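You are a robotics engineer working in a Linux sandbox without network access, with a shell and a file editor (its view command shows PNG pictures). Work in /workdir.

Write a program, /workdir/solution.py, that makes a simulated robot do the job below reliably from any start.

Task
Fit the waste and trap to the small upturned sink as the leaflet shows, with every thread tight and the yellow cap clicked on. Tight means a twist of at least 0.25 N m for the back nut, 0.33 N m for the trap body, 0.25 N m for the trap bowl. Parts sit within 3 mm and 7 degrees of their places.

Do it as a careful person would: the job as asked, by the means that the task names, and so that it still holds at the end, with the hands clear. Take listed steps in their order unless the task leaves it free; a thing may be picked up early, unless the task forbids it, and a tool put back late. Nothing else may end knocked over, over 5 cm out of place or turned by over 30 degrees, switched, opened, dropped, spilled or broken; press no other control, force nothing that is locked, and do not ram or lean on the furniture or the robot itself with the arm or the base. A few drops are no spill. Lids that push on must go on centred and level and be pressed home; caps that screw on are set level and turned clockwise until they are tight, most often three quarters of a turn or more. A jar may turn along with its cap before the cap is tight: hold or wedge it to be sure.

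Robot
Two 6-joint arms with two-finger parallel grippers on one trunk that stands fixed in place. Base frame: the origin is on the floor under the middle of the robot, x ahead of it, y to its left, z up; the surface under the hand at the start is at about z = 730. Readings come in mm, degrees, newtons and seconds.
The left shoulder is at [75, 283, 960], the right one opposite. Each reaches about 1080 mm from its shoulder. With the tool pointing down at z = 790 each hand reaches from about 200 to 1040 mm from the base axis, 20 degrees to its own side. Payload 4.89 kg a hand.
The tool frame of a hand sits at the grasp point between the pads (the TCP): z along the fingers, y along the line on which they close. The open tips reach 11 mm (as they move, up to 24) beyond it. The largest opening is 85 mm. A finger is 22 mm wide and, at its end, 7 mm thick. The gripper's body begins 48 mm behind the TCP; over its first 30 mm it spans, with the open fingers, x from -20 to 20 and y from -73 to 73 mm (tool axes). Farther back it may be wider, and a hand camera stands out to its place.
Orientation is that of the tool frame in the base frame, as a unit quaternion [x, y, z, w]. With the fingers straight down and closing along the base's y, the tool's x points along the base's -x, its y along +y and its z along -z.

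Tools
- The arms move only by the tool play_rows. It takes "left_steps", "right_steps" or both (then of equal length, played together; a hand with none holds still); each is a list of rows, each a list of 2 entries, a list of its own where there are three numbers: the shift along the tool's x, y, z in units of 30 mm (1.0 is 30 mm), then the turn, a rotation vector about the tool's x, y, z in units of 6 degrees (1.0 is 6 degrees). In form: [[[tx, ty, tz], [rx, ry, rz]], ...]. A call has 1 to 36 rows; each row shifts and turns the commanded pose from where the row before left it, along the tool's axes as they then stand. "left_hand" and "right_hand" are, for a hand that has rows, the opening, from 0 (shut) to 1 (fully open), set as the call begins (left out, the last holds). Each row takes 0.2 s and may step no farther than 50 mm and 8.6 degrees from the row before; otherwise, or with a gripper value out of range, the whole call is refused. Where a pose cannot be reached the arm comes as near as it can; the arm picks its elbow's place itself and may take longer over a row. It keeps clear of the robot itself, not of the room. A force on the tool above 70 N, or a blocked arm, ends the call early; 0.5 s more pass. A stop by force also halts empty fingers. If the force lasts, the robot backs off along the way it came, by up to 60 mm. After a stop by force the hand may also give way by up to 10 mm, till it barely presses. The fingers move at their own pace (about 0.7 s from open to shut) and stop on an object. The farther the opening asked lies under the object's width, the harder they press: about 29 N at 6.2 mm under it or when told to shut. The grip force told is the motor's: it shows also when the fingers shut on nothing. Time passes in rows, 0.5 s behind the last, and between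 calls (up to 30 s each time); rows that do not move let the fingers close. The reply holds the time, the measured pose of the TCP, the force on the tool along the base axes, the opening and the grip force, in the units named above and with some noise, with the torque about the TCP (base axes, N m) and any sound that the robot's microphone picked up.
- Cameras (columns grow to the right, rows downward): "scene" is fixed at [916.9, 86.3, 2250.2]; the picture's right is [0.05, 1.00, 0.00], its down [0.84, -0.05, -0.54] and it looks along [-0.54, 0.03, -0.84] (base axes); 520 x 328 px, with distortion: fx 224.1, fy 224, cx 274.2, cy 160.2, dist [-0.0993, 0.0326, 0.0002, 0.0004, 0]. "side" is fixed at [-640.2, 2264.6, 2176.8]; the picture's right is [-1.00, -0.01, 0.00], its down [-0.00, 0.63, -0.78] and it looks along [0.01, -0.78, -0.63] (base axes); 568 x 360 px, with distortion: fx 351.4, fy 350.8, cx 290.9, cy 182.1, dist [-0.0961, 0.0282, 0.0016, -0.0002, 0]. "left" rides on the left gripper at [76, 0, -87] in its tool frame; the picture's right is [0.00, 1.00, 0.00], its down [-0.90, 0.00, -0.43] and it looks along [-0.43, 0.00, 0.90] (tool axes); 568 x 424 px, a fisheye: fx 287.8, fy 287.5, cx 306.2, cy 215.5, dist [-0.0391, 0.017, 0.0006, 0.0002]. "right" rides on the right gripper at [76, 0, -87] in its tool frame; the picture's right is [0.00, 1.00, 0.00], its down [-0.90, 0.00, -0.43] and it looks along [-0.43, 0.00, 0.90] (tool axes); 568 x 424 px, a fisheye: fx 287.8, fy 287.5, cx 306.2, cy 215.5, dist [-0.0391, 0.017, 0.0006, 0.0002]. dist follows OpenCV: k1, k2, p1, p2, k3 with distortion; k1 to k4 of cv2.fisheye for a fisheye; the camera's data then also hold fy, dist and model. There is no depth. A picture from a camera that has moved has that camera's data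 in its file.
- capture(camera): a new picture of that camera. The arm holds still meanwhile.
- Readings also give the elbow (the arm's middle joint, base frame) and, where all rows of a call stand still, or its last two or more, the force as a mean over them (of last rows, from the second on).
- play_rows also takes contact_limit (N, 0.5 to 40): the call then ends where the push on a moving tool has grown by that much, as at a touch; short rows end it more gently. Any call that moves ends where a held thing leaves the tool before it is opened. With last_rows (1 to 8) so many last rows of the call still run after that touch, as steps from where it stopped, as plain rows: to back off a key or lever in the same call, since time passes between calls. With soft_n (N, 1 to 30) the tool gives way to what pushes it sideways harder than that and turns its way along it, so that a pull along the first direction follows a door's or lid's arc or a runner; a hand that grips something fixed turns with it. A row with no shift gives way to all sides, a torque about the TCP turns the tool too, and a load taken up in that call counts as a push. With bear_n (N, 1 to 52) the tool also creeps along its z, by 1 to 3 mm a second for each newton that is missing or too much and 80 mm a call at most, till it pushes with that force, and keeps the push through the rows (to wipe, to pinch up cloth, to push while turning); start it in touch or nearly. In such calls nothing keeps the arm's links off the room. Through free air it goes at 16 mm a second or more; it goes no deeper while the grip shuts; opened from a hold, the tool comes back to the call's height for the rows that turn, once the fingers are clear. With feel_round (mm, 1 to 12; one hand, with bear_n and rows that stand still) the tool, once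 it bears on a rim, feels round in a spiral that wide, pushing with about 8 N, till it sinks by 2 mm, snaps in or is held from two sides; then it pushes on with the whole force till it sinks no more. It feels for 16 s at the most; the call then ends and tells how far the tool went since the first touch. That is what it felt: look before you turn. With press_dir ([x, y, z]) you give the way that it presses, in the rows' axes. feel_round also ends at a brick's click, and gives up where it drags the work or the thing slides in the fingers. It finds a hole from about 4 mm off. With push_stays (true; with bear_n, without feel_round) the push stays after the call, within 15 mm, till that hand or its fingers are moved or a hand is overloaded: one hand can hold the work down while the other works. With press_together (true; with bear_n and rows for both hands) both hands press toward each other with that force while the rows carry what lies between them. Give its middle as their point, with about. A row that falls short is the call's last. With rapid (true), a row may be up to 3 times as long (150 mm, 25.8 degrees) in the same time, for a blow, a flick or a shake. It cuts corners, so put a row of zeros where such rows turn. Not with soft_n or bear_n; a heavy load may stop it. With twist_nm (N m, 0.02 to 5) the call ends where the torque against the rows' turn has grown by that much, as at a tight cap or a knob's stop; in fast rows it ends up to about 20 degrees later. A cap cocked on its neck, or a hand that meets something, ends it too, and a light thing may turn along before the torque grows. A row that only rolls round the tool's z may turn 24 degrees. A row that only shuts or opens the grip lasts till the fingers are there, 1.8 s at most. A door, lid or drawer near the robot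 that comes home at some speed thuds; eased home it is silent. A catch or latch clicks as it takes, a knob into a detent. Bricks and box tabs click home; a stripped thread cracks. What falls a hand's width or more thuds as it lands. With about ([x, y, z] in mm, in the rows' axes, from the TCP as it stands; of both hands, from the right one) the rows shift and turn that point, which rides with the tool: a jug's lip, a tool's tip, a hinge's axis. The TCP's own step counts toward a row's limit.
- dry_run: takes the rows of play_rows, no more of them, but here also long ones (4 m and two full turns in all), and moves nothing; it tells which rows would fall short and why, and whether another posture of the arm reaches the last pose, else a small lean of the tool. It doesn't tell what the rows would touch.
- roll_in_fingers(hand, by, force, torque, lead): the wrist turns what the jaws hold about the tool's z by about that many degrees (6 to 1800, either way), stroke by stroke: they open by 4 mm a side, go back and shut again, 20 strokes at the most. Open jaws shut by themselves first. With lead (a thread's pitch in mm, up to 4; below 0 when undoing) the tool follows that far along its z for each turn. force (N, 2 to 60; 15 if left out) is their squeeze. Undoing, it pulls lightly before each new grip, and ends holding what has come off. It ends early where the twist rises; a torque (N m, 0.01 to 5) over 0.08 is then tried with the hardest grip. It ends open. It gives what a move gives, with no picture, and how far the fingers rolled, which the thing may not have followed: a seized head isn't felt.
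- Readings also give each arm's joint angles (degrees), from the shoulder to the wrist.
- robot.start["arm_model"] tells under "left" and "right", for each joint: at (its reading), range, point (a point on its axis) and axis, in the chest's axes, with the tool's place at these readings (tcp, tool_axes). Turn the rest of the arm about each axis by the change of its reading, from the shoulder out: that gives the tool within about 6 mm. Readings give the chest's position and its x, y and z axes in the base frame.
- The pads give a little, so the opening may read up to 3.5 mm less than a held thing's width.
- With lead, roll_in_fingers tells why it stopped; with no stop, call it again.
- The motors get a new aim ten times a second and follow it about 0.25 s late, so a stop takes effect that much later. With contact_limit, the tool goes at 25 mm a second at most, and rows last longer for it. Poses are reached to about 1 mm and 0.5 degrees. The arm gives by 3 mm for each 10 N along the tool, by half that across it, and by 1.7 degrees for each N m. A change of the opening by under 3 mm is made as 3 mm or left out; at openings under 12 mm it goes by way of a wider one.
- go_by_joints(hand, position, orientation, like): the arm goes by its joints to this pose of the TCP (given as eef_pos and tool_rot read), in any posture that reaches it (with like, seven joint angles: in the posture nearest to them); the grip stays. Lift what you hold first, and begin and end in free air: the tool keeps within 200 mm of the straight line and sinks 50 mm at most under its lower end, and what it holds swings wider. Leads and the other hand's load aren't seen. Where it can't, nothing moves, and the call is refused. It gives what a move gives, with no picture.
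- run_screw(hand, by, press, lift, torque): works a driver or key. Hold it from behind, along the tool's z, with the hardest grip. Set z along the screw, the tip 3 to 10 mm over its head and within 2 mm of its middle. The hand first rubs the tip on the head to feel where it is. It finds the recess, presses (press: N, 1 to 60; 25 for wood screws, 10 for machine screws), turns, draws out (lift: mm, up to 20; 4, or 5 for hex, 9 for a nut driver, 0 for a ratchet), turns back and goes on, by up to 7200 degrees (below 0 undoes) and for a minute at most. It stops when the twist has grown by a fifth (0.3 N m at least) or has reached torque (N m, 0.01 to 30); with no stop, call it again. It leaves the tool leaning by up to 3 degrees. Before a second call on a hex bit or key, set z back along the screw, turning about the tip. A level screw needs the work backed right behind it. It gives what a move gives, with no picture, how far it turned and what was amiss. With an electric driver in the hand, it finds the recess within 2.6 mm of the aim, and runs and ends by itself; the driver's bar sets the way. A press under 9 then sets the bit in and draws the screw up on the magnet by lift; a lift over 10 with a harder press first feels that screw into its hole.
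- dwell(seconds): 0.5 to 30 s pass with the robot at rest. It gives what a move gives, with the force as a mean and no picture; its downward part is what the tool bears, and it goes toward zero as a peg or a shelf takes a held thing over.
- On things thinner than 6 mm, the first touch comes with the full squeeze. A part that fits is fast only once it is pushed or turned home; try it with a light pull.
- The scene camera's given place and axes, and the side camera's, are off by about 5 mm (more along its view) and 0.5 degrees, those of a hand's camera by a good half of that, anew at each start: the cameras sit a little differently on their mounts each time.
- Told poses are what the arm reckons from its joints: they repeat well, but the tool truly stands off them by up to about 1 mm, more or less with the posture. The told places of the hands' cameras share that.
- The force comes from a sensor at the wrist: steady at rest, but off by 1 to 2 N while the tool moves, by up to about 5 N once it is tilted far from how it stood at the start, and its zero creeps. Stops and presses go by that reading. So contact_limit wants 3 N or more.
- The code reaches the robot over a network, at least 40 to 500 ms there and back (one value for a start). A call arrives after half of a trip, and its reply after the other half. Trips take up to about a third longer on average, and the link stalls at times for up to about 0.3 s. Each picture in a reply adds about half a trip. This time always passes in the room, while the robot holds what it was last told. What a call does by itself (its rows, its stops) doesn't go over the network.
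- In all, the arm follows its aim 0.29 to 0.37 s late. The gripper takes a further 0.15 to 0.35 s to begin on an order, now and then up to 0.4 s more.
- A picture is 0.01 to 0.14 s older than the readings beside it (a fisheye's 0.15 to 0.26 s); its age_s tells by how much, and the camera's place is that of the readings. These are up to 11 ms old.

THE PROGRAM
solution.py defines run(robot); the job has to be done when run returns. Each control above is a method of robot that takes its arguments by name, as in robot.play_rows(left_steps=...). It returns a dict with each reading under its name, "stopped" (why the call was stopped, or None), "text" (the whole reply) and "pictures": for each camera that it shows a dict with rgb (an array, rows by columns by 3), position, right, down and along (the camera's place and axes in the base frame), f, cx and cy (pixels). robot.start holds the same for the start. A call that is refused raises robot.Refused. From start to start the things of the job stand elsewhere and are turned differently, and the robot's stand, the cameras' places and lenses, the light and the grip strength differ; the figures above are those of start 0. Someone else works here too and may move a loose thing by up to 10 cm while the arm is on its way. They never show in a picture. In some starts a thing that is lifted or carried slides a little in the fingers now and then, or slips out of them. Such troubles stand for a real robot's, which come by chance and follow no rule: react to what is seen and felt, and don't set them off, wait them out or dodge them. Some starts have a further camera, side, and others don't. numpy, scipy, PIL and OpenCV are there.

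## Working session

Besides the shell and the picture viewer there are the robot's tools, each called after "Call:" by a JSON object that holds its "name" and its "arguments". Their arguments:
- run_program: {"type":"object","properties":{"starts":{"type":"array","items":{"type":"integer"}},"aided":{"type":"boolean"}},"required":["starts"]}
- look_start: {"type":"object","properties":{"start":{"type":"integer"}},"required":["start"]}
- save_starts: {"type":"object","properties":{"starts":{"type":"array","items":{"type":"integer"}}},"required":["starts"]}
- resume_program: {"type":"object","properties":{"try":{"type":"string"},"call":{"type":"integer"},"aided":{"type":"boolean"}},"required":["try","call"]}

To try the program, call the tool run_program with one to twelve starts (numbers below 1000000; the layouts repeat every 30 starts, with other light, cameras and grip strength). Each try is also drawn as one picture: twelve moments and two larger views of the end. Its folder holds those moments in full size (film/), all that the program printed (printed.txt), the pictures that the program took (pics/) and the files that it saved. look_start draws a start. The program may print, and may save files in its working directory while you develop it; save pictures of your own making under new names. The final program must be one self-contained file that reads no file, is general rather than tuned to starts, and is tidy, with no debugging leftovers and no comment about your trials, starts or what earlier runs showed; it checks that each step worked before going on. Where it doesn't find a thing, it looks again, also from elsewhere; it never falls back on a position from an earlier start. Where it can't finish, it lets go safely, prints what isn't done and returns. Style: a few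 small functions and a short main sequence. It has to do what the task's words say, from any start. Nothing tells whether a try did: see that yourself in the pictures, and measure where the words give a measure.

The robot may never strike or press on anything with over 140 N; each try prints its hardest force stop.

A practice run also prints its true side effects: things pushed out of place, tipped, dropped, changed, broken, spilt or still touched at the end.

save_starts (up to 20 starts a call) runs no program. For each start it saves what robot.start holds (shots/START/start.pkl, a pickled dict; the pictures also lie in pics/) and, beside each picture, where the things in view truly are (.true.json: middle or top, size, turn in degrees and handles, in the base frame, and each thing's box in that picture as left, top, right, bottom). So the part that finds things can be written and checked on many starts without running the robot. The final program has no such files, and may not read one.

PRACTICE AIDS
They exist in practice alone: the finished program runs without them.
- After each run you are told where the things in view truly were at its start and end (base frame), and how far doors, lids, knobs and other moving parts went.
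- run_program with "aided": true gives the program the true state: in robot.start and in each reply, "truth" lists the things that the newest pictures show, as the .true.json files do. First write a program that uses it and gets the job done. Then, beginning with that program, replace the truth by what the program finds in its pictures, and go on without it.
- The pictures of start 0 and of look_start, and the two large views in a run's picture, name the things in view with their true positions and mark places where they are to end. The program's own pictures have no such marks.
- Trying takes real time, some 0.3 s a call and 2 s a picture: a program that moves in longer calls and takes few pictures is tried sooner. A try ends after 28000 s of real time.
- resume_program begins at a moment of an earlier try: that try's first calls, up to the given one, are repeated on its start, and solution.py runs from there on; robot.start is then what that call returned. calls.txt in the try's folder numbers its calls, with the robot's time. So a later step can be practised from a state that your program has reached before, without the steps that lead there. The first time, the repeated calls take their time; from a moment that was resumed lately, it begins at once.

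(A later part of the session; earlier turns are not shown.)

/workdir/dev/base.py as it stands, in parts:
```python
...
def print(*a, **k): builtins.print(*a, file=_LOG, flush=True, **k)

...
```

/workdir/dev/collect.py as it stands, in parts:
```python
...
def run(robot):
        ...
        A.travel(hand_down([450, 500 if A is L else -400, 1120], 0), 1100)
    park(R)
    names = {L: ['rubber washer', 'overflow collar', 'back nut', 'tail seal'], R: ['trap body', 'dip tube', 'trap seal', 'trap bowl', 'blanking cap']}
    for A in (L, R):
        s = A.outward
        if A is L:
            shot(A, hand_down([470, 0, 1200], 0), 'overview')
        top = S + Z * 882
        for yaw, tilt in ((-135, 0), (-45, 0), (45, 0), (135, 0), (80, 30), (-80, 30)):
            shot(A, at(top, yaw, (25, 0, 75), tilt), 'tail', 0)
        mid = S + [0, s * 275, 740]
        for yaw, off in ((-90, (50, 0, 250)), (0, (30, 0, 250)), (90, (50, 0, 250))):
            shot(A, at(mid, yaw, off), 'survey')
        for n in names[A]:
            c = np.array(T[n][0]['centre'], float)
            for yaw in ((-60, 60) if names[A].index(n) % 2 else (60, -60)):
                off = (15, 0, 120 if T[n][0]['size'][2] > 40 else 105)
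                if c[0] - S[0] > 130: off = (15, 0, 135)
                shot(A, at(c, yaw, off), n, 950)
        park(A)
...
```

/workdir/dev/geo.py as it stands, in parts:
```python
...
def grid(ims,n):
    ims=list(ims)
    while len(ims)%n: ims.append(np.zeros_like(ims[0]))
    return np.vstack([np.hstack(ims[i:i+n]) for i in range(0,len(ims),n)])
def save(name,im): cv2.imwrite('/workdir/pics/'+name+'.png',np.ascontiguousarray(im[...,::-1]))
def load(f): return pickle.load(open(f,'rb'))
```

Call:
{"name": "run_program", "arguments": {"starts": [0,2], "aided": true}}

```text
start 0: the program crashed; ended at 7 s after 4 calls; force stops 0; side effects: none; picture: runs/029_start0/film.png
truly, at the start (base frame, mm): rubber washer middle [470.0, 120.0, 751.0], turned -90.0 degrees; overflow collar middle [598.0, 134.0, 751.0], turned 71.0 degrees; rubber washer middle [470.0, 205.0, 751.0], turned -90.0 degrees; tail seal middle [692.0, 121.0, 745.0], turned -24.0 degrees; dip tube middle [421.0, -277.0, 775.0], turned -121.0 degrees; trap seal middle [670.0, -250.0, 751.0], turned -90.0 degrees; back nut middle [655.0, 278.0, 742.0], turned 21.0 degrees; trap body middle [450.0, -366.0, 766.0], turned -36.0 degrees; trap bowl middle [589.0, -268.0, 764.0], turned 178.0 degrees; blanking cap middle [627.0, -357.0, 749.0], turned 175.0 degrees; small upturned sink middle [570.0, -65.0, 811.0], turned -90.0 degrees; wooden parts board middle [570.0, -65.0, 742.0], turned -90.0 degrees; palm brush middle [780.0, 675.0, 774.0], turned 90.0 degrees
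truly, at the end (base frame, mm): rubber washer middle [470.0, 120.0, 751.0], turned -90.0 degrees; overflow collar middle [598.0, 134.0, 751.0], turned 71.0 degrees; rubber washer middle [470.0, 205.0, 751.0], turned -90.0 degrees; tail seal middle [692.0, 121.0, 745.0], turned -24.0 degrees; dip tube middle [421.0, -277.0, 775.0], turned -121.0 degrees; trap seal middle [670.0, -250.0, 751.0], turned -90.0 degrees; back nut middle [655.0, 278.0, 742.0], turned 21.0 degrees; trap body middle [450.0, -366.0, 766.0], turned -36.0 degrees; trap bowl middle [589.0, -268.0, 764.0], turned 178.0 degrees; blanking cap middle [627.0, -357.0, 749.0], turned 175.0 degrees; small upturned sink middle [570.0, -65.0, 811.0], turned -90.0 degrees
Traceback (most recent call last):
  File "solution.py", line 215, in run
    shot(A, hand_down([470, 0, 1200], 0), 'overview')
    ~~~~^^^^^^^^^^^^^^^^^^^^^^^^^^^^^^^^^^^^^^^^^^^^^
  File "solution.py", line 204, in shot
    rep = robot.capture(camera=A.side); A.read(rep)
                                        ~~~~~~^^^^^
  File "solution.py", line 93, in read
    self.pose = shift(reply[self.side + "_eef_pos"])
                      ~~~~~^^^^^^^^^^^^^^^^^^^^^^^^
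KeyError: 'left_eef_pos'

start 2: the program crashed; ended at 7 s after 4 calls; force stops 0; side effects: none; picture: runs/029_start2/film.png
truly, at the start (base frame, mm): rubber washer middle [370.0, 120.0, 751.0], turned -90.0 degrees; overflow collar middle [481.0, 120.0, 751.0], turned 0.0 degrees; rubber washer middle [370.0, 205.0, 751.0], turned -90.0 degrees; tail seal middle [571.0, 120.0, 745.0], turned -2.0 degrees; dip tube middle [353.0, -436.0, 744.0], turned -180.0 degrees; trap seal middle [570.0, -250.0, 751.0], turned -90.0 degrees; back nut middle [489.0, 283.0, 742.0], turned -28.0 degrees; trap body middle [370.0, -289.0, 773.0], turned -90.0 degrees; trap bowl middle [475.0, -250.0, 764.0], turned -90.0 degrees; blanking cap middle [511.0, -402.0, 739.0], turned -90.0 degrees; waste leaflet middle [798.0, -100.0, 863.0], turned -73.0 degrees; small upturned sink middle [470.0, -65.0, 811.0], turned -90.0 degrees; wooden parts board middle [470.0, -65.0, 742.0], turned -90.0 degrees
truly, at the end (base frame, mm): rubber washer middle [370.0, 120.0, 751.0], turned -90.0 degrees; overflow collar middle [481.0, 120.0, 751.0], turned 0.0 degrees; rubber washer middle [370.0, 205.0, 751.0], turned -90.0 degrees; tail seal middle [571.0, 120.0, 745.0], turned -2.0 degrees; dip tube middle [353.0, -436.0, 744.0], turned -180.0 degrees; trap seal middle [570.0, -250.0, 751.0], turned -90.0 degrees; back nut middle [489.0, 283.0, 742.0], turned -28.0 degrees; trap body middle [370.0, -289.0, 773.0], turned -90.0 degrees; trap bowl middle [475.0, -250.0, 764.0], turned -90.0 degrees; blanking cap middle [511.0, -402.0, 739.0], turned -90.0 degrees; small upturned sink middle [470.0, -65.0, 811.0], turned -90.0 degrees
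Traceback (most recent call last):
  File "solution.py", line 215, in run
    shot(A, hand_down([470, 0, 1200], 0), 'overview')
    ~~~~^^^^^^^^^^^^^^^^^^^^^^^^^^^^^^^^^^^^^^^^^^^^^
  File "solution.py", line 204, in shot
    rep = robot.capture(camera=A.side); A.read(rep)
                                        ~~~~~~^^^^^
  File "solution.py", line 93, in read
    self.pose = shift(reply[self.side + "_eef_pos"])
                      ~~~~~^^^^^^^^^^^^^^^^^^^^^^^^
KeyError: 'left_eef_pos'
```

```bash
cd /workdir && sed -i 's/rep = robot.capture(camera=A.side); A.read(rep)/rep = robot.capture(camera=A.side)/' dev/collect.py && cat src/a_pose.py src/d_arm.py dev/collect.py > solution.py
```

```text
(no output)
```

Call:
{"name": "run_program", "arguments": {"starts": [0,2], "aided": true}}

```text
start 0: the program ran to its end; ended at 182 s after 114 calls; force stops 0; side effects: none; picture: runs/030_start0/film.png
truly, at the start (base frame, mm): rubber washer middle [470.0, 120.0, 751.0], turned -90.0 degrees; overflow collar middle [598.0, 134.0, 751.0], turned 71.0 degrees; rubber washer middle [470.0, 205.0, 751.0], turned -90.0 degrees; tail seal middle [692.0, 121.0, 745.0], turned -24.0 degrees; dip tube middle [421.0, -277.0, 775.0], turned -121.0 degrees; trap seal middle [670.0, -250.0, 751.0], turned -90.0 degrees; back nut middle [655.0, 278.0, 742.0], turned 21.0 degrees; trap body middle [450.0, -366.0, 766.0], turned -36.0 degrees; trap bowl middle [589.0, -268.0, 764.0], turned 178.0 degrees; blanking cap middle [627.0, -357.0, 749.0], turned 175.0 degrees; small upturned sink middle [570.0, -65.0, 811.0], turned -90.0 degrees; wooden parts board middle [570.0, -65.0, 742.0], turned -90.0 degrees; palm brush middle [780.0, 675.0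, 774.0], turned 90.0 degrees
truly, at the end (base frame, mm): rubber washer middle [470.0, 120.0, 751.0], turned -90.0 degrees; overflow collar middle [598.0, 134.0, 751.0], turned 71.0 degrees; rubber washer middle [470.0, 205.0, 751.0], turned -90.0 degrees; tail seal middle [692.0, 121.0, 745.0], turned -24.0 degrees; dip tube middle [421.0, -277.0, 775.0], turned -121.0 degrees; trap seal middle [670.0, -250.0, 751.0], turned -90.0 degrees; back nut middle [655.0, 278.0, 742.0], turned 21.0 degrees; trap body middle [450.0, -366.0, 766.0], turned -36.0 degrees; trap bowl middle [589.0, -268.0, 764.0], turned 178.0 degrees; blanking cap middle [627.0, -357.0, 749.0], turned 175.0 degrees
views 37 real 66

start 2: the program ran to its end; ended at 167 s after 111 calls; force stops 0; side effects: none; picture: runs/030_start2/film.png
truly, at the start (base frame, mm): rubber washer middle [370.0, 120.0, 751.0], turned -90.0 degrees; overflow collar middle [481.0, 120.0, 751.0], turned 0.0 degrees; rubber washer middle [370.0, 205.0, 751.0], turned -90.0 degrees; tail seal middle [571.0, 120.0, 745.0], turned -2.0 degrees; dip tube middle [353.0, -436.0, 744.0], turned -180.0 degrees; trap seal middle [570.0, -250.0, 751.0], turned -90.0 degrees; back nut middle [489.0, 283.0, 742.0], turned -28.0 degrees; trap body middle [370.0, -289.0, 773.0], turned -90.0 degrees; trap bowl middle [475.0, -250.0, 764.0], turned -90.0 degrees; blanking cap middle [511.0, -402.0, 739.0], turned -90.0 degrees; waste leaflet middle [798.0, -100.0, 863.0], turned -73.0 degrees; small upturned sink middle [470.0, -65.0, 811.0], turned -90.0 degrees; wooden parts board middle [470.0, -65.0, 742.0], turned -90.0 degrees
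truly, at the end (base frame, mm): rubber washer middle [370.0, 120.0, 751.0], turned -90.0 degrees; overflow collar middle [481.0, 120.0, 751.0], turned 0.0 degrees; rubber washer middle [370.0, 205.0, 751.0], turned -90.0 degrees; tail seal middle [571.0, 120.0, 745.0], turned -2.0 degrees; dip tube middle [353.0, -436.0, 744.0], turned -180.0 degrees; trap seal middle [570.0, -250.0, 751.0], turned -90.0 degrees; back nut middle [489.0, 283.0, 742.0], turned -28.0 degrees; trap body middle [370.0, -289.0, 773.0], turned -90.0 degrees; trap bowl middle [475.0, -250.0, 764.0], turned -90.0 degrees; blanking cap middle [511.0, -402.0, 739.0], turned -90.0 degrees
tail a pose is out of the left arm's reach
views 36 real 63
```

```bash
cd /workdir && cat > dev/sheet.py <<'E'
import sys; sys.path.insert(0,'/workdir/dev')
from geo import *
d=load(sys.argv[1]); idx=eval(sys.argv[2]); n=int(sys.argv[3])
save('sheet',grid([d['views'][i]['pic']['rgb'] for i in idx],n))
print([(i,d['views'][i]['tag']) for i in idx])
E
python3 dev/sheet.py runs/030_start0/data.pkl "[0,1,5,7,8,9,24,25,26]" 3
```

```text
[(0, 'overview'), (1, 'tail'), (5, 'tail'), (7, 'survey'), (8, 'survey'), (9, 'survey'), (24, 'survey'), (25, 'survey'), (26, 'survey')]
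```

View /workdir/pics/sheet.png

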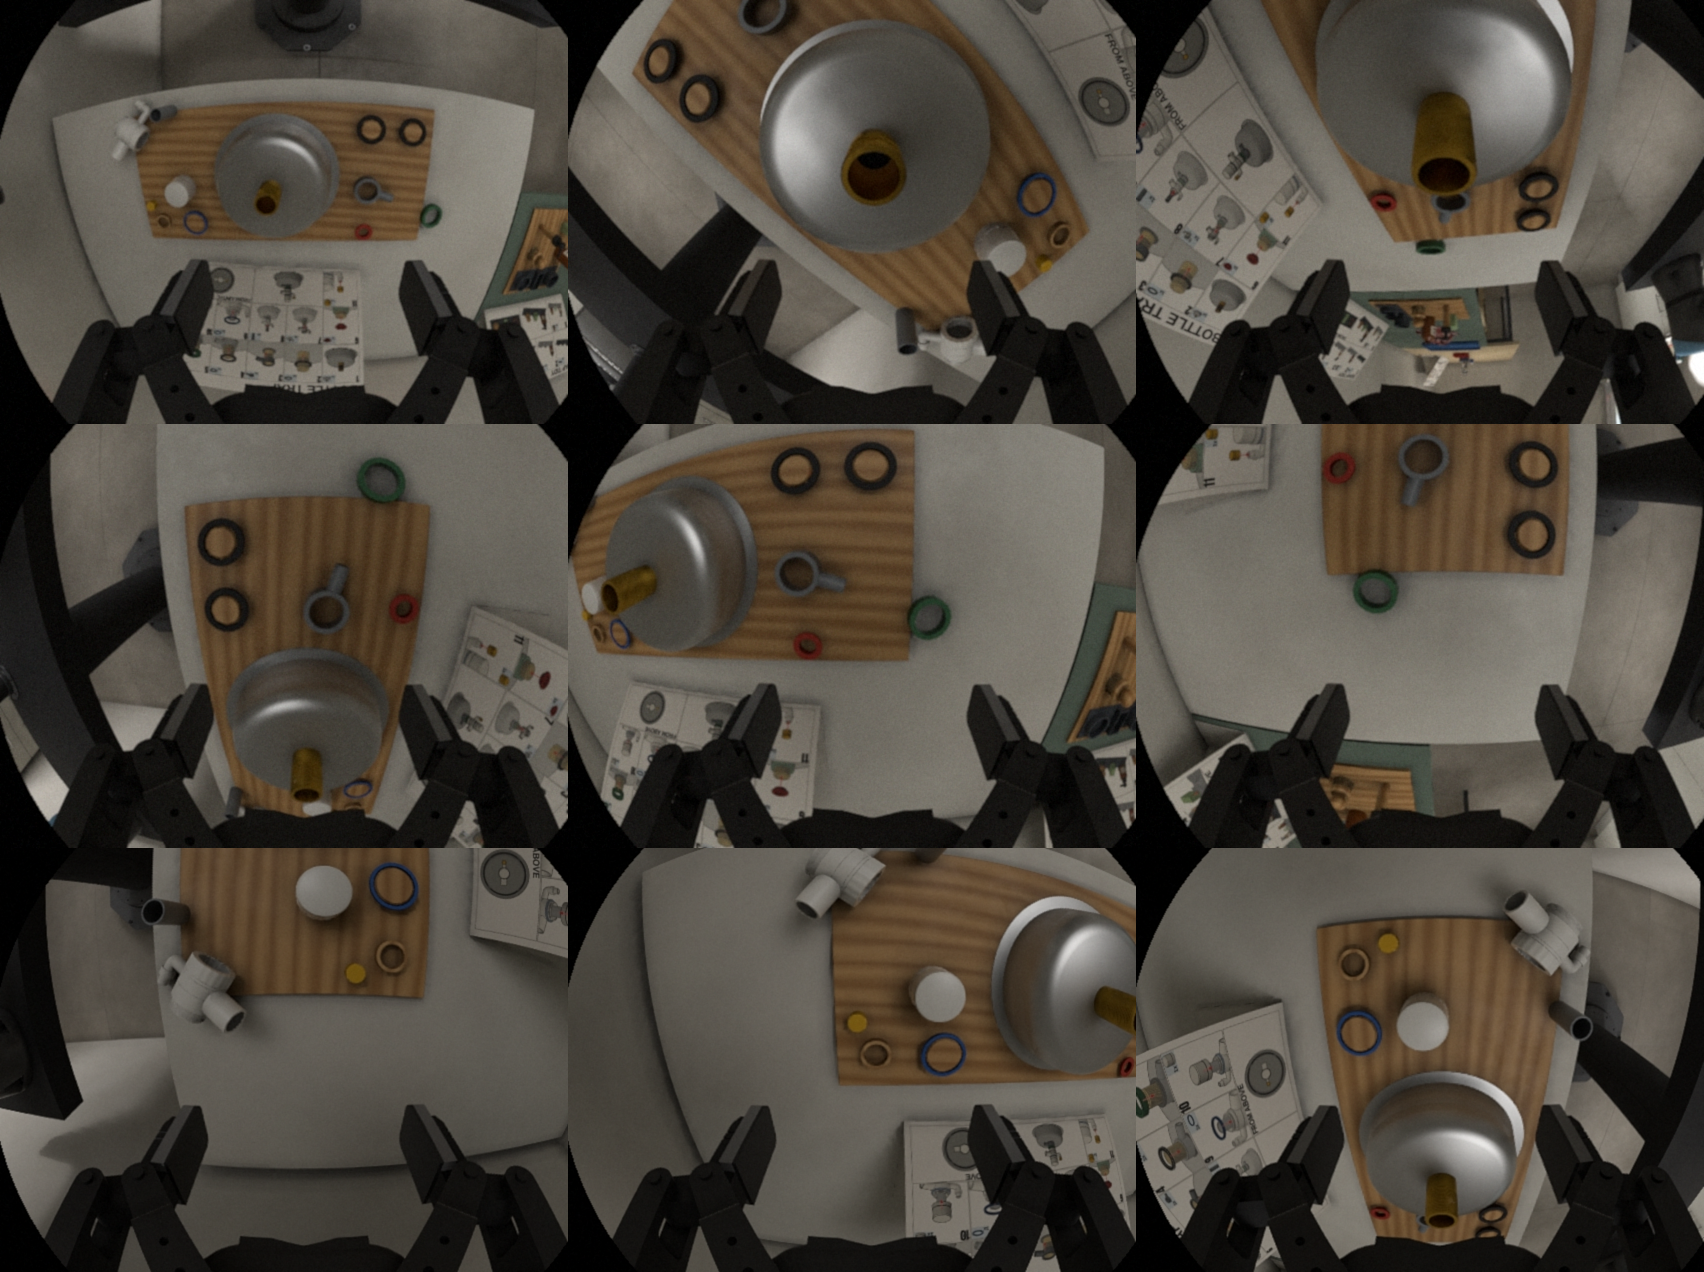

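```bash
cd /workdir && sed -i 's/((-90, (50, 0, 250)), (0, (30, 0, 250)), (90, (50, 0, 250)))/((-90, (-10, 0, 260)), (0, (-10, 0, 260)), (90, (-10, 0, 260)))/; s/((-135, 0), (-45, 0), (45, 0), (135, 0), (80, 30), (-80, 30))/((-120, 0), (-40, 0), (40, 0), (120, 0), (80, 30), (-80, 30))/' dev/collect.py && cat src/a_pose.py src/d_arm.py dev/collect.py > solution.py
```

```text
(no output)
```

Call:
{"name": "run_program", "arguments": {"starts": [31,33,34,35,37,38,39,43,44,54,56,57], "aided": true}}

```text
start 31: the program ran to its end; ended at 165 s after 114 calls; force stops 0; side effects: none; picture: runs/031_start31/film.png
truly, at the start (base frame, mm): rubber washer middle [520.0, 220.0, 751.0], turned -90.0 degrees; overflow collar middle [631.0, 220.0, 751.0], turned 0.0 degrees; rubber washer middle [520.0, 305.0, 751.0], turned -90.0 degrees; tail seal middle [765.0, 231.0, 745.0], turned 100.0 degrees; dip tube middle [753.0, -237.0, 775.0], turned -111.0 degrees; trap seal middle [720.0, -150.0, 751.0], turned -90.0 degrees; back nut middle [563.0, 396.0, 737.0], turned 13.0 degrees; trap body middle [475.0, -263.0, 766.0], turned -90.0 degrees; trap bowl middle [644.0, -234.0, 764.0], turned 175.0 degrees; blanking cap middle [570.0, -283.0, 749.0], turned 148.0 degrees; small upturned sink middle [620.0, 35.0, 811.0], turned -90.0 degrees; wooden parts board middle [620.0, 35.0, 742.0], turned -90.0 degrees
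truly, at the end (base frame, mm): rubber washer middle [520.0, 220.0, 751.0], turned -90.0 degrees; overflow collar middle [631.0, 220.0, 751.0], turned 0.0 degrees; rubber washer middle [520.0, 305.0, 751.0], turned -90.0 degrees; tail seal middle [765.0, 231.0, 745.0], turned 100.0 degrees; dip tube middle [753.0, -237.0, 775.0], turned -111.0 degrees; trap seal middle [720.0, -150.0, 751.0], turned -90.0 degrees; back nut middle [563.0, 396.0, 737.0], turned 13.0 degrees; trap body middle [475.0, -263.0, 766.0], turned -90.0 degrees; trap bowl middle [644.0, -234.0, 764.0], turned 175.0 degrees; blanking cap middle [570.0, -283.0, 749.0], turned 148.0 degrees
views 37 real 83

start 33: the program ran to its end; ended at 167 s after 114 calls; force stops 0; side effects: none; picture: runs/031_start33/film.png
truly, at the start (base frame, mm): rubber washer middle [470.0, 120.0, 751.0], turned -90.0 degrees; overflow collar middle [591.0, 138.0, 751.0], turned -88.0 degrees; rubber washer middle [470.0, 205.0, 751.0], turned -90.0 degrees; tail seal middle [661.0, 114.0, 745.0], turned 43.0 degrees; dip tube middle [752.0, -140.0, 754.0], turned -20.0 degrees; trap seal middle [670.0, -250.0, 751.0], turned -90.0 degrees; back nut middle [633.0, 251.0, 747.0], turned 26.0 degrees; trap body middle [457.0, -271.0, 767.0], turned -180.0 degrees; trap bowl middle [571.0, -371.0, 764.0], turned 11.0 degrees; blanking cap middle [637.0, -384.0, 749.0], turned -8.0 degrees; small upturned sink middle [570.0, -65.0, 811.0], turned -90.0 degrees; wooden parts board middle [570.0, -65.0, 742.0], turned -90.0 degrees
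truly, at the end (base frame, mm): rubber washer middle [470.0, 120.0, 751.0], turned -90.0 degrees; overflow collar middle [591.0, 138.0, 751.0], turned -88.0 degrees; rubber washer middle [470.0, 205.0, 751.0], turned -90.0 degrees; tail seal middle [661.0, 114.0, 745.0], turned 43.0 degrees; dip tube middle [752.0, -140.0, 754.0], turned -20.0 degrees; trap seal middle [670.0, -250.0, 751.0], turned -90.0 degrees; back nut middle [633.0, 251.0, 747.0], turned 26.0 degrees; trap body middle [457.0, -271.0, 767.0], turned -180.0 degrees; trap bowl middle [571.0, -371.0, 764.0], turned 11.0 degrees; blanking cap middle [637.0, -384.0, 749.0], turned -8.0 degrees
views 37 real 87

start 34: the program ran to its end; ended at 175 s after 114 calls; force stops 0; side effects: none; picture: runs/031_start34/film.png
truly, at the start (base frame, mm): rubber washer middle [320.0, 220.0, 751.0], turned -90.0 degrees; overflow collar middle [431.0, 220.0, 751.0], turned 0.0 degrees; rubber washer middle [320.0, 305.0, 751.0], turned -90.0 degrees; tail seal middle [528.0, 232.0, 745.0], turned 86.0 degrees; dip tube middle [541.0, -279.0, 775.0], turned -2.0 degrees; trap seal middle [520.0, -150.0, 751.0], turned -90.0 degrees; back nut middle [454.0, 341.0, 747.0], turned 73.0 degrees; trap body middle [400.0, -286.0, 766.0], turned 102.0 degrees; trap bowl middle [262.0, -186.0, 762.0], turned -13.0 degrees; blanking cap middle [467.0, -320.0, 739.0], turned -170.0 degrees; small upturned sink middle [420.0, 35.0, 811.0], turned -90.0 degrees; waste leaflet middle [747.0, 27.0, 863.0], turned -106.0 degrees; wooden parts board middle [420.0, 35.0, 742.0], turned -90.0 degrees; palm brush middle [630.0, 775.0, 774.0], turned 90.0 degrees
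truly, at the end (base frame, mm): rubber washer middle [320.0, 220.0, 751.0], turned -90.0 degrees; overflow collar middle [431.0, 220.0, 751.0], turned 0.0 degrees; rubber washer middle [320.0, 305.0, 751.0], turned -90.0 degrees; tail seal middle [528.0, 232.0, 745.0], turned 86.0 degrees; dip tube middle [541.0, -279.0, 775.0], turned -2.0 degrees; trap seal middle [520.0, -150.0, 751.0], turned -90.0 degrees; back nut middle [454.0, 341.0, 747.0], turned 73.0 degrees; trap body middle [400.0, -286.0, 766.0], turned 102.0 degrees; trap bowl middle [262.0, -186.0, 762.0], turned -13.0 degrees; blanking cap middle [467.0, -320.0, 739.0], turned -170.0 degrees
views 37 real 83

start 35: the program ran to its end; ended at 178 s after 114 calls; force stops 0; side effects: none; picture: runs/031_start35/film.png
truly, at the start (base frame, mm): rubber washer middle [420.0, 170.0, 751.0], turned -90.0 degrees; overflow collar middle [531.0, 170.0, 751.0], turned 0.0 degrees; rubber washer middle [420.0, 255.0, 751.0], turned -90.0 degrees; tail seal middle [652.0, 171.0, 745.0], turned -56.0 degrees; dip tube middle [667.0, -293.0, 775.0], turned 40.0 degrees; trap seal middle [620.0, -200.0, 751.0], turned -90.0 degrees; back nut middle [533.0, 312.0, 745.0], turned -14.0 degrees; trap body middle [437.0, -367.0, 760.0], turned 4.0 degrees; trap bowl middle [626.0, -369.0, 754.0], turned 129.0 degrees; blanking cap middle [534.0, -259.0, 749.0], turned 96.0 degrees; small upturned sink middle [520.0, -15.0, 811.0], turned -90.0 degrees; wooden parts board middle [520.0, -15.0, 742.0], turned -90.0 degrees; waste leaflet middle [815.0, 27.0, 863.0], turned -88.0 degrees
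truly, at the end (base frame, mm): rubber washer middle [420.0, 170.0, 751.0], turned -90.0 degrees; overflow collar middle [531.0, 170.0, 751.0], turned 0.0 degrees; rubber washer middle [420.0, 255.0, 751.0], turned -90.0 degrees; tail seal middle [652.0, 171.0, 745.0], turned -56.0 degrees; dip tube middle [667.0, -293.0, 775.0], turned 40.0 degrees; trap seal middle [620.0, -200.0, 751.0], turned -90.0 degrees; back nut middle [533.0, 312.0, 745.0], turned -14.0 degrees; trap body middle [437.0, -367.0, 760.0], turned 4.0 degrees; trap bowl middle [626.0, -369.0, 754.0], turned 129.0 degrees; blanking cap middle [534.0, -259.0, 749.0], turned 96.0 degrees
views 37 real 102

start 37: the program ran to its end; ended at 188 s after 114 calls; force stops 0; side effects: none; picture: runs/031_start37/film.png
truly, at the start (base frame, mm): rubber washer middle [370.0, 220.0, 751.0], turned -90.0 degrees; overflow collar middle [484.0, 220.0, 751.0], turned -159.0 degrees; rubber washer middle [370.0, 305.0, 751.0], turned -90.0 degrees; tail seal middle [616.0, 256.0, 745.0], turned -115.0 degrees; dip tube middle [656.0, -245.0, 744.0], turned -97.0 degrees; trap seal middle [570.0, -150.0, 751.0], turned -90.0 degrees; back nut middle [515.0, 341.0, 747.0], turned -13.0 degrees; trap body middle [347.0, -183.0, 767.0], turned 61.0 degrees; trap bowl middle [475.0, -150.0, 764.0], turned -90.0 degrees; blanking cap middle [448.0, -323.0, 739.0], turned 90.0 degrees; small upturned sink middle [470.0, 35.0, 811.0], turned -90.0 degrees; waste leaflet middle [778.0, 6.0, 863.0], turned -89.0 degrees; wooden parts board middle [470.0, 35.0, 742.0], turned -90.0 degrees
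truly, at the end (base frame, mm): rubber washer middle [370.0, 220.0, 751.0], turned -90.0 degrees; overflow collar middle [484.0, 220.0, 751.0], turned -159.0 degrees; rubber washer middle [370.0, 305.0, 751.0], turned -90.0 degrees; tail seal middle [616.0, 256.0, 745.0], turned -115.0 degrees; dip tube middle [656.0, -245.0, 744.0], turned -97.0 degrees; trap seal middle [570.0, -150.0, 751.0], turned -90.0 degrees; back nut middle [515.0, 341.0, 747.0], turned -13.0 degrees; trap body middle [347.0, -183.0, 767.0], turned 61.0 degrees; trap bowl middle [475.0, -150.0, 764.0], turned -90.0 degrees; blanking cap middle [448.0, -323.0, 739.0], turned 90.0 degrees
views 37 real 92

start 38: the program ran to its end; ended at 165 s after 114 calls; force stops 0; side effects: none; picture: runs/031_start38/film.png
truly, at the start (base frame, mm): rubber washer middle [520.0, 220.0, 751.0], turned -90.0 degrees; overflow collar middle [625.0, 266.0, 751.0], turned 164.0 degrees; rubber washer middle [520.0, 305.0, 751.0], turned -90.0 degrees; tail seal middle [739.0, 224.0, 745.0], turned -113.0 degrees; dip tube middle [710.0, -275.0, 775.0], turned -23.0 degrees; trap seal middle [720.0, -150.0, 751.0], turned -90.0 degrees; back nut middle [639.0, 359.0, 746.0], turned -175.0 degrees; trap body middle [455.0, -256.0, 763.0], turned 69.0 degrees; trap bowl middle [650.0, -284.0, 764.0], turned 2.0 degrees; blanking cap middle [655.0, -205.0, 749.0], turned -103.0 degrees; small upturned sink middle [620.0, 35.0, 811.0], turned -90.0 degrees; wooden parts board middle [620.0, 35.0, 742.0], turned -90.0 degrees
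truly, at the end (base frame, mm): rubber washer middle [520.0, 220.0, 751.0], turned -90.0 degrees; overflow collar middle [625.0, 266.0, 751.0], turned 164.0 degrees; rubber washer middle [520.0, 305.0, 751.0], turned -90.0 degrees; tail seal middle [739.0, 224.0, 745.0], turned -113.0 degrees; dip tube middle [710.0, -275.0, 775.0], turned -23.0 degrees; trap seal middle [720.0, -150.0, 751.0], turned -90.0 degrees; back nut middle [639.0, 359.0, 746.0], turned -175.0 degrees; trap body middle [455.0, -256.0, 763.0], turned 69.0 degrees; trap bowl middle [650.0, -284.0, 764.0], turned 2.0 degrees; blanking cap middle [655.0, -205.0, 749.0], turned -103.0 degrees
views 37 real 83

start 39: the program ran to its end; ended at 170 s after 114 calls; force stops 0; side effects: none; picture: runs/031_start39/film.png
truly, at the start (base frame, mm): rubber washer middle [370.0, 120.0, 751.0], turned -90.0 degrees; overflow collar middle [522.0, 154.0, 751.0], turned 114.0 degrees; rubber washer middle [370.0, 205.0, 751.0], turned -90.0 degrees; tail seal middle [625.0, 136.0, 743.0], turned 104.0 degrees; dip tube middle [658.0, -113.0, 744.0], turned -90.0 degrees; trap seal middle [570.0, -250.0, 751.0], turned -90.0 degrees; back nut middle [508.0, 245.0, 747.0], turned -91.0 degrees; trap body middle [399.0, -264.0, 767.0], turned -38.0 degrees; trap bowl middle [597.0, -408.0, 759.0], turned 137.0 degrees; blanking cap middle [522.0, -409.0, 739.0], turned -78.0 degrees; small upturned sink middle [470.0, -65.0, 811.0], turned -90.0 degrees
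truly, at the end (base frame, mm): rubber washer middle [370.0, 120.0, 751.0], turned -90.0 degrees; overflow collar middle [522.0, 154.0, 751.0], turned 114.0 degrees; rubber washer middle [370.0, 205.0, 751.0], turned -90.0 degrees; tail seal middle [625.0, 136.0, 743.0], turned 104.0 degrees; dip tube middle [658.0, -113.0, 744.0], turned -90.0 degrees; trap seal middle [570.0, -250.0, 751.0], turned -90.0 degrees; back nut middle [508.0, 245.0, 747.0], turned -91.0 degrees; trap body middle [399.0, -264.0, 767.0], turned -38.0 degrees; trap bowl middle [597.0, -408.0, 759.0], turned 137.0 degrees; blanking cap middle [522.0, -409.0, 739.0], turned -78.0 degrees
views 37 real 88

start 43: the program ran to its end; ended at 189 s after 114 calls; force stops 0; side effects: none; picture: runs/031_start43/film.png
truly, at the start (base frame, mm): rubber washer middle [320.0, 170.0, 751.0], turned -90.0 degrees; overflow collar middle [431.0, 170.0, 751.0], turned 0.0 degrees; rubber washer middle [320.0, 255.0, 751.0], turned -90.0 degrees; tail seal middle [538.0, 192.0, 745.0], turned 93.0 degrees; dip tube middle [495.0, -329.0, 775.0], turned -176.0 degrees; trap seal middle [520.0, -200.0, 751.0], turned -90.0 degrees; back nut middle [350.0, 339.0, 737.0], turned 163.0 degrees; trap body middle [321.0, -345.0, 765.0], turned 150.0 degrees; trap bowl middle [315.0, -200.0, 764.0], turned -94.0 degrees; blanking cap middle [590.0, -113.0, 741.0], turned 96.0 degrees; small upturned sink middle [420.0, -15.0, 811.0], turned -90.0 degrees; waste leaflet middle [745.0, -41.0, 863.0], turned -95.0 degrees; wooden parts board middle [420.0, -15.0, 742.0], turned -90.0 degrees
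truly, at the end (base frame, mm): rubber washer middle [320.0, 170.0, 751.0], turned -90.0 degrees; overflow collar middle [431.0, 170.0, 751.0], turned 0.0 degrees; rubber washer middle [320.0, 255.0, 751.0], turned -90.0 degrees; tail seal middle [538.0, 192.0, 745.0], turned 93.0 degrees; dip tube middle [495.0, -329.0, 775.0], turned -176.0 degrees; trap seal middle [520.0, -200.0, 751.0], turned -90.0 degrees; back nut middle [350.0, 339.0, 737.0], turned 163.0 degrees; trap body middle [321.0, -345.0, 765.0], turned 150.0 degrees; trap bowl middle [315.0, -200.0, 764.0], turned -94.0 degrees; blanking cap middle [590.0, -113.0, 741.0], turned 96.0 degrees
views 37 real 86

start 44: the program ran to its end; ended at 187 s after 114 calls; force stops 0; side effects: none; picture: runs/031_start44/film.png
truly, at the start (base frame, mm): rubber washer middle [470.0, 120.0, 751.0], turned -90.0 degrees; overflow collar middle [638.0, 161.0, 751.0], turned -95.0 degrees; rubber washer middle [470.0, 205.0, 751.0], turned -90.0 degrees; tail seal middle [709.0, 161.0, 745.0], turned -11.0 degrees; dip tube middle [688.0, -417.0, 765.0], turned 104.0 degrees; trap seal middle [670.0, -250.0, 751.0], turned -90.0 degrees; back nut middle [489.0, 283.0, 737.0], turned -67.0 degrees; trap body middle [470.0, -289.0, 773.0], turned -90.0 degrees; trap bowl middle [598.0, -281.0, 764.0], turned -84.0 degrees; blanking cap middle [453.0, -423.0, 739.0], turned 171.0 degrees; small upturned sink middle [570.0, -65.0, 811.0], turned -90.0 degrees; wooden parts board middle [570.0, -65.0, 742.0], turned -90.0 degrees
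truly, at the end (base frame, mm): rubber washer middle [470.0, 120.0, 751.0], turned -90.0 degrees; overflow collar middle [638.0, 161.0, 751.0], turned -95.0 degrees; rubber washer middle [470.0, 205.0, 751.0], turned -90.0 degrees; tail seal middle [709.0, 161.0, 745.0], turned -11.0 degrees; dip tube middle [688.0, -417.0, 765.0], turned 104.0 degrees; trap seal middle [670.0, -250.0, 751.0], turned -90.0 degrees; back nut middle [489.0, 283.0, 737.0], turned -67.0 degrees; trap body middle [470.0, -289.0, 773.0], turned -90.0 degrees; trap bowl middle [598.0, -281.0, 764.0], turned -84.0 degrees; blanking cap middle [453.0, -423.0, 739.0], turned 171.0 degrees
views 37 real 88

start 54: the program ran to its end; ended at 180 s after 114 calls; force stops 0; side effects: none; picture: runs/031_start54/film.png
truly, at the start (base frame, mm): rubber washer middle [520.0, 70.0, 751.0], turned -90.0 degrees; overflow collar middle [683.0, 83.0, 751.0], turned -18.0 degrees; rubber washer middle [520.0, 155.0, 751.0], turned -90.0 degrees; tail seal middle [768.0, 84.0, 745.0], turned -17.0 degrees; dip tube middle [551.0, -315.0, 775.0], turned -159.0 degrees; trap seal middle [720.0, -300.0, 751.0], turned -90.0 degrees; back nut middle [671.0, 235.0, 737.0], turned -20.0 degrees; trap body middle [592.0, -469.0, 760.0], turned 8.0 degrees; trap bowl middle [640.0, -358.0, 764.0], turned -160.0 degrees; blanking cap middle [510.0, -456.0, 741.0], turned 174.0 degrees; small upturned sink middle [620.0, -115.0, 811.0], turned -90.0 degrees; wooden parts board middle [620.0, -115.0, 742.0], turned -90.0 degrees
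truly, at the end (base frame, mm): rubber washer middle [520.0, 70.0, 751.0], turned -90.0 degrees; overflow collar middle [683.0, 83.0, 751.0], turned -18.0 degrees; rubber washer middle [520.0, 155.0, 751.0], turned -90.0 degrees; tail seal middle [768.0, 84.0, 745.0], turned -17.0 degrees; dip tube middle [551.0, -315.0, 775.0], turned -159.0 degrees; trap seal middle [720.0, -300.0, 751.0], turned -90.0 degrees; back nut middle [671.0, 235.0, 737.0], turned -20.0 degrees; trap body middle [592.0, -469.0, 760.0], turned 8.0 degrees; trap bowl middle [640.0, -358.0, 764.0], turned -160.0 degrees; blanking cap middle [510.0, -456.0, 741.0], turned 174.0 degrees
views 37 real 87

start 56: the program ran to its end; ended at 193 s after 114 calls; force stops 0; side effects: none; picture: runs/031_start56/film.png
truly, at the start (base frame, mm): rubber washer middle [470.0, 220.0, 751.0], turned -90.0 degrees; overflow collar middle [581.0, 220.0, 751.0], turned 0.0 degrees; rubber washer middle [470.0, 305.0, 751.0], turned -90.0 degrees; tail seal middle [675.0, 265.0, 745.0], turned -90.0 degrees; dip tube middle [753.0, 14.0, 753.0], turned 96.0 degrees; trap seal middle [670.0, -150.0, 751.0], turned -90.0 degrees; back nut middle [659.0, 349.0, 747.0], turned 154.0 degrees; trap body middle [487.0, -215.0, 767.0], turned -139.0 degrees; trap bowl middle [686.0, -314.0, 759.0], turned -33.0 degrees; blanking cap middle [573.0, -148.0, 749.0], turned 164.0 degrees; small upturned sink middle [570.0, 35.0, 811.0], turned -90.0 degrees; wooden parts board middle [570.0, 35.0, 742.0], turned -90.0 degrees
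truly, at the end (base frame, mm): rubber washer middle [470.0, 220.0, 751.0], turned -90.0 degrees; overflow collar middle [581.0, 220.0, 751.0], turned 0.0 degrees; rubber washer middle [470.0, 305.0, 751.0], turned -90.0 degrees; tail seal middle [675.0, 265.0, 745.0], turned -90.0 degrees; dip tube middle [753.0, 14.0, 753.0], turned 96.0 degrees; trap seal middle [670.0, -150.0, 751.0], turned -90.0 degrees; back nut middle [659.0, 349.0, 747.0], turned 154.0 degrees; trap body middle [487.0, -215.0, 767.0], turned -139.0 degrees; trap bowl middle [686.0, -314.0, 759.0], turned -33.0 degrees; blanking cap middle [573.0, -148.0, 749.0], turned 164.0 degrees
views 37 real 93

start 57: the program ran to its end; ended at 171 s after 114 calls; force stops 0; side effects: none; picture: runs/031_start57/film.png
truly, at the start (base frame, mm): rubber washer middle [420.0, 220.0, 751.0], turned -90.0 degrees; overflow collar middle [586.0, 239.0, 751.0], turned -90.0 degrees; rubber washer middle [420.0, 305.0, 751.0], turned -90.0 degrees; tail seal middle [647.0, 211.0, 745.0], turned 88.0 degrees; dip tube middle [646.0, -284.0, 775.0], turned -95.0 degrees; trap seal middle [620.0, -150.0, 751.0], turned -90.0 degrees; back nut middle [564.0, 364.0, 745.0], turned -102.0 degrees; trap body middle [431.0, -269.0, 767.0], turned -39.0 degrees; trap bowl middle [503.0, -148.0, 764.0], turned -55.0 degrees; blanking cap middle [525.0, -299.0, 741.0], turned -155.0 degrees; small upturned sink middle [520.0, 35.0, 811.0], turned -90.0 degrees; waste leaflet middle [811.0, 89.0, 863.0], turned -96.0 degrees; wooden parts board middle [520.0, 35.0, 742.0], turned -90.0 degrees
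truly, at the end (base frame, mm): rubber washer middle [420.0, 220.0, 751.0], turned -90.0 degrees; overflow collar middle [586.0, 239.0, 751.0], turned -90.0 degrees; rubber washer middle [420.0, 305.0, 751.0], turned -90.0 degrees; tail seal middle [647.0, 211.0, 745.0], turned 88.0 degrees; dip tube middle [646.0, -284.0, 775.0], turned -95.0 degrees; trap seal middle [620.0, -150.0, 751.0], turned -90.0 degrees; back nut middle [564.0, 364.0, 745.0], turned -102.0 degrees; trap body middle [431.0, -269.0, 767.0], turned -39.0 degrees; trap bowl middle [503.0, -148.0, 764.0], turned -55.0 degrees; blanking cap middle [525.0, -299.0, 741.0], turned -155.0 degrees
views 37 real 88
```

```bash
cd /workdir && for d in runs/030_* runs/031_*; do n=${d##*start}; cp $d/data.pkl data/$n.pkl; done; python3 - <<'E'
import sys; sys.path.insert(0,'/workdir/dev')
from geo import *
ims=[]
for n in [31,33,34,35,37,38,39,43,44,54,56,57]:
    d=load(f'data/{n}.pkl')
    v=[v for v in d['views'] if v['tag']=='survey' and v['side']=='right'][1]
    ims.append(v['pic']['rgb'][:330,40:])
save('sheet',grid(ims,3))
E
```

```text
(no output)
```

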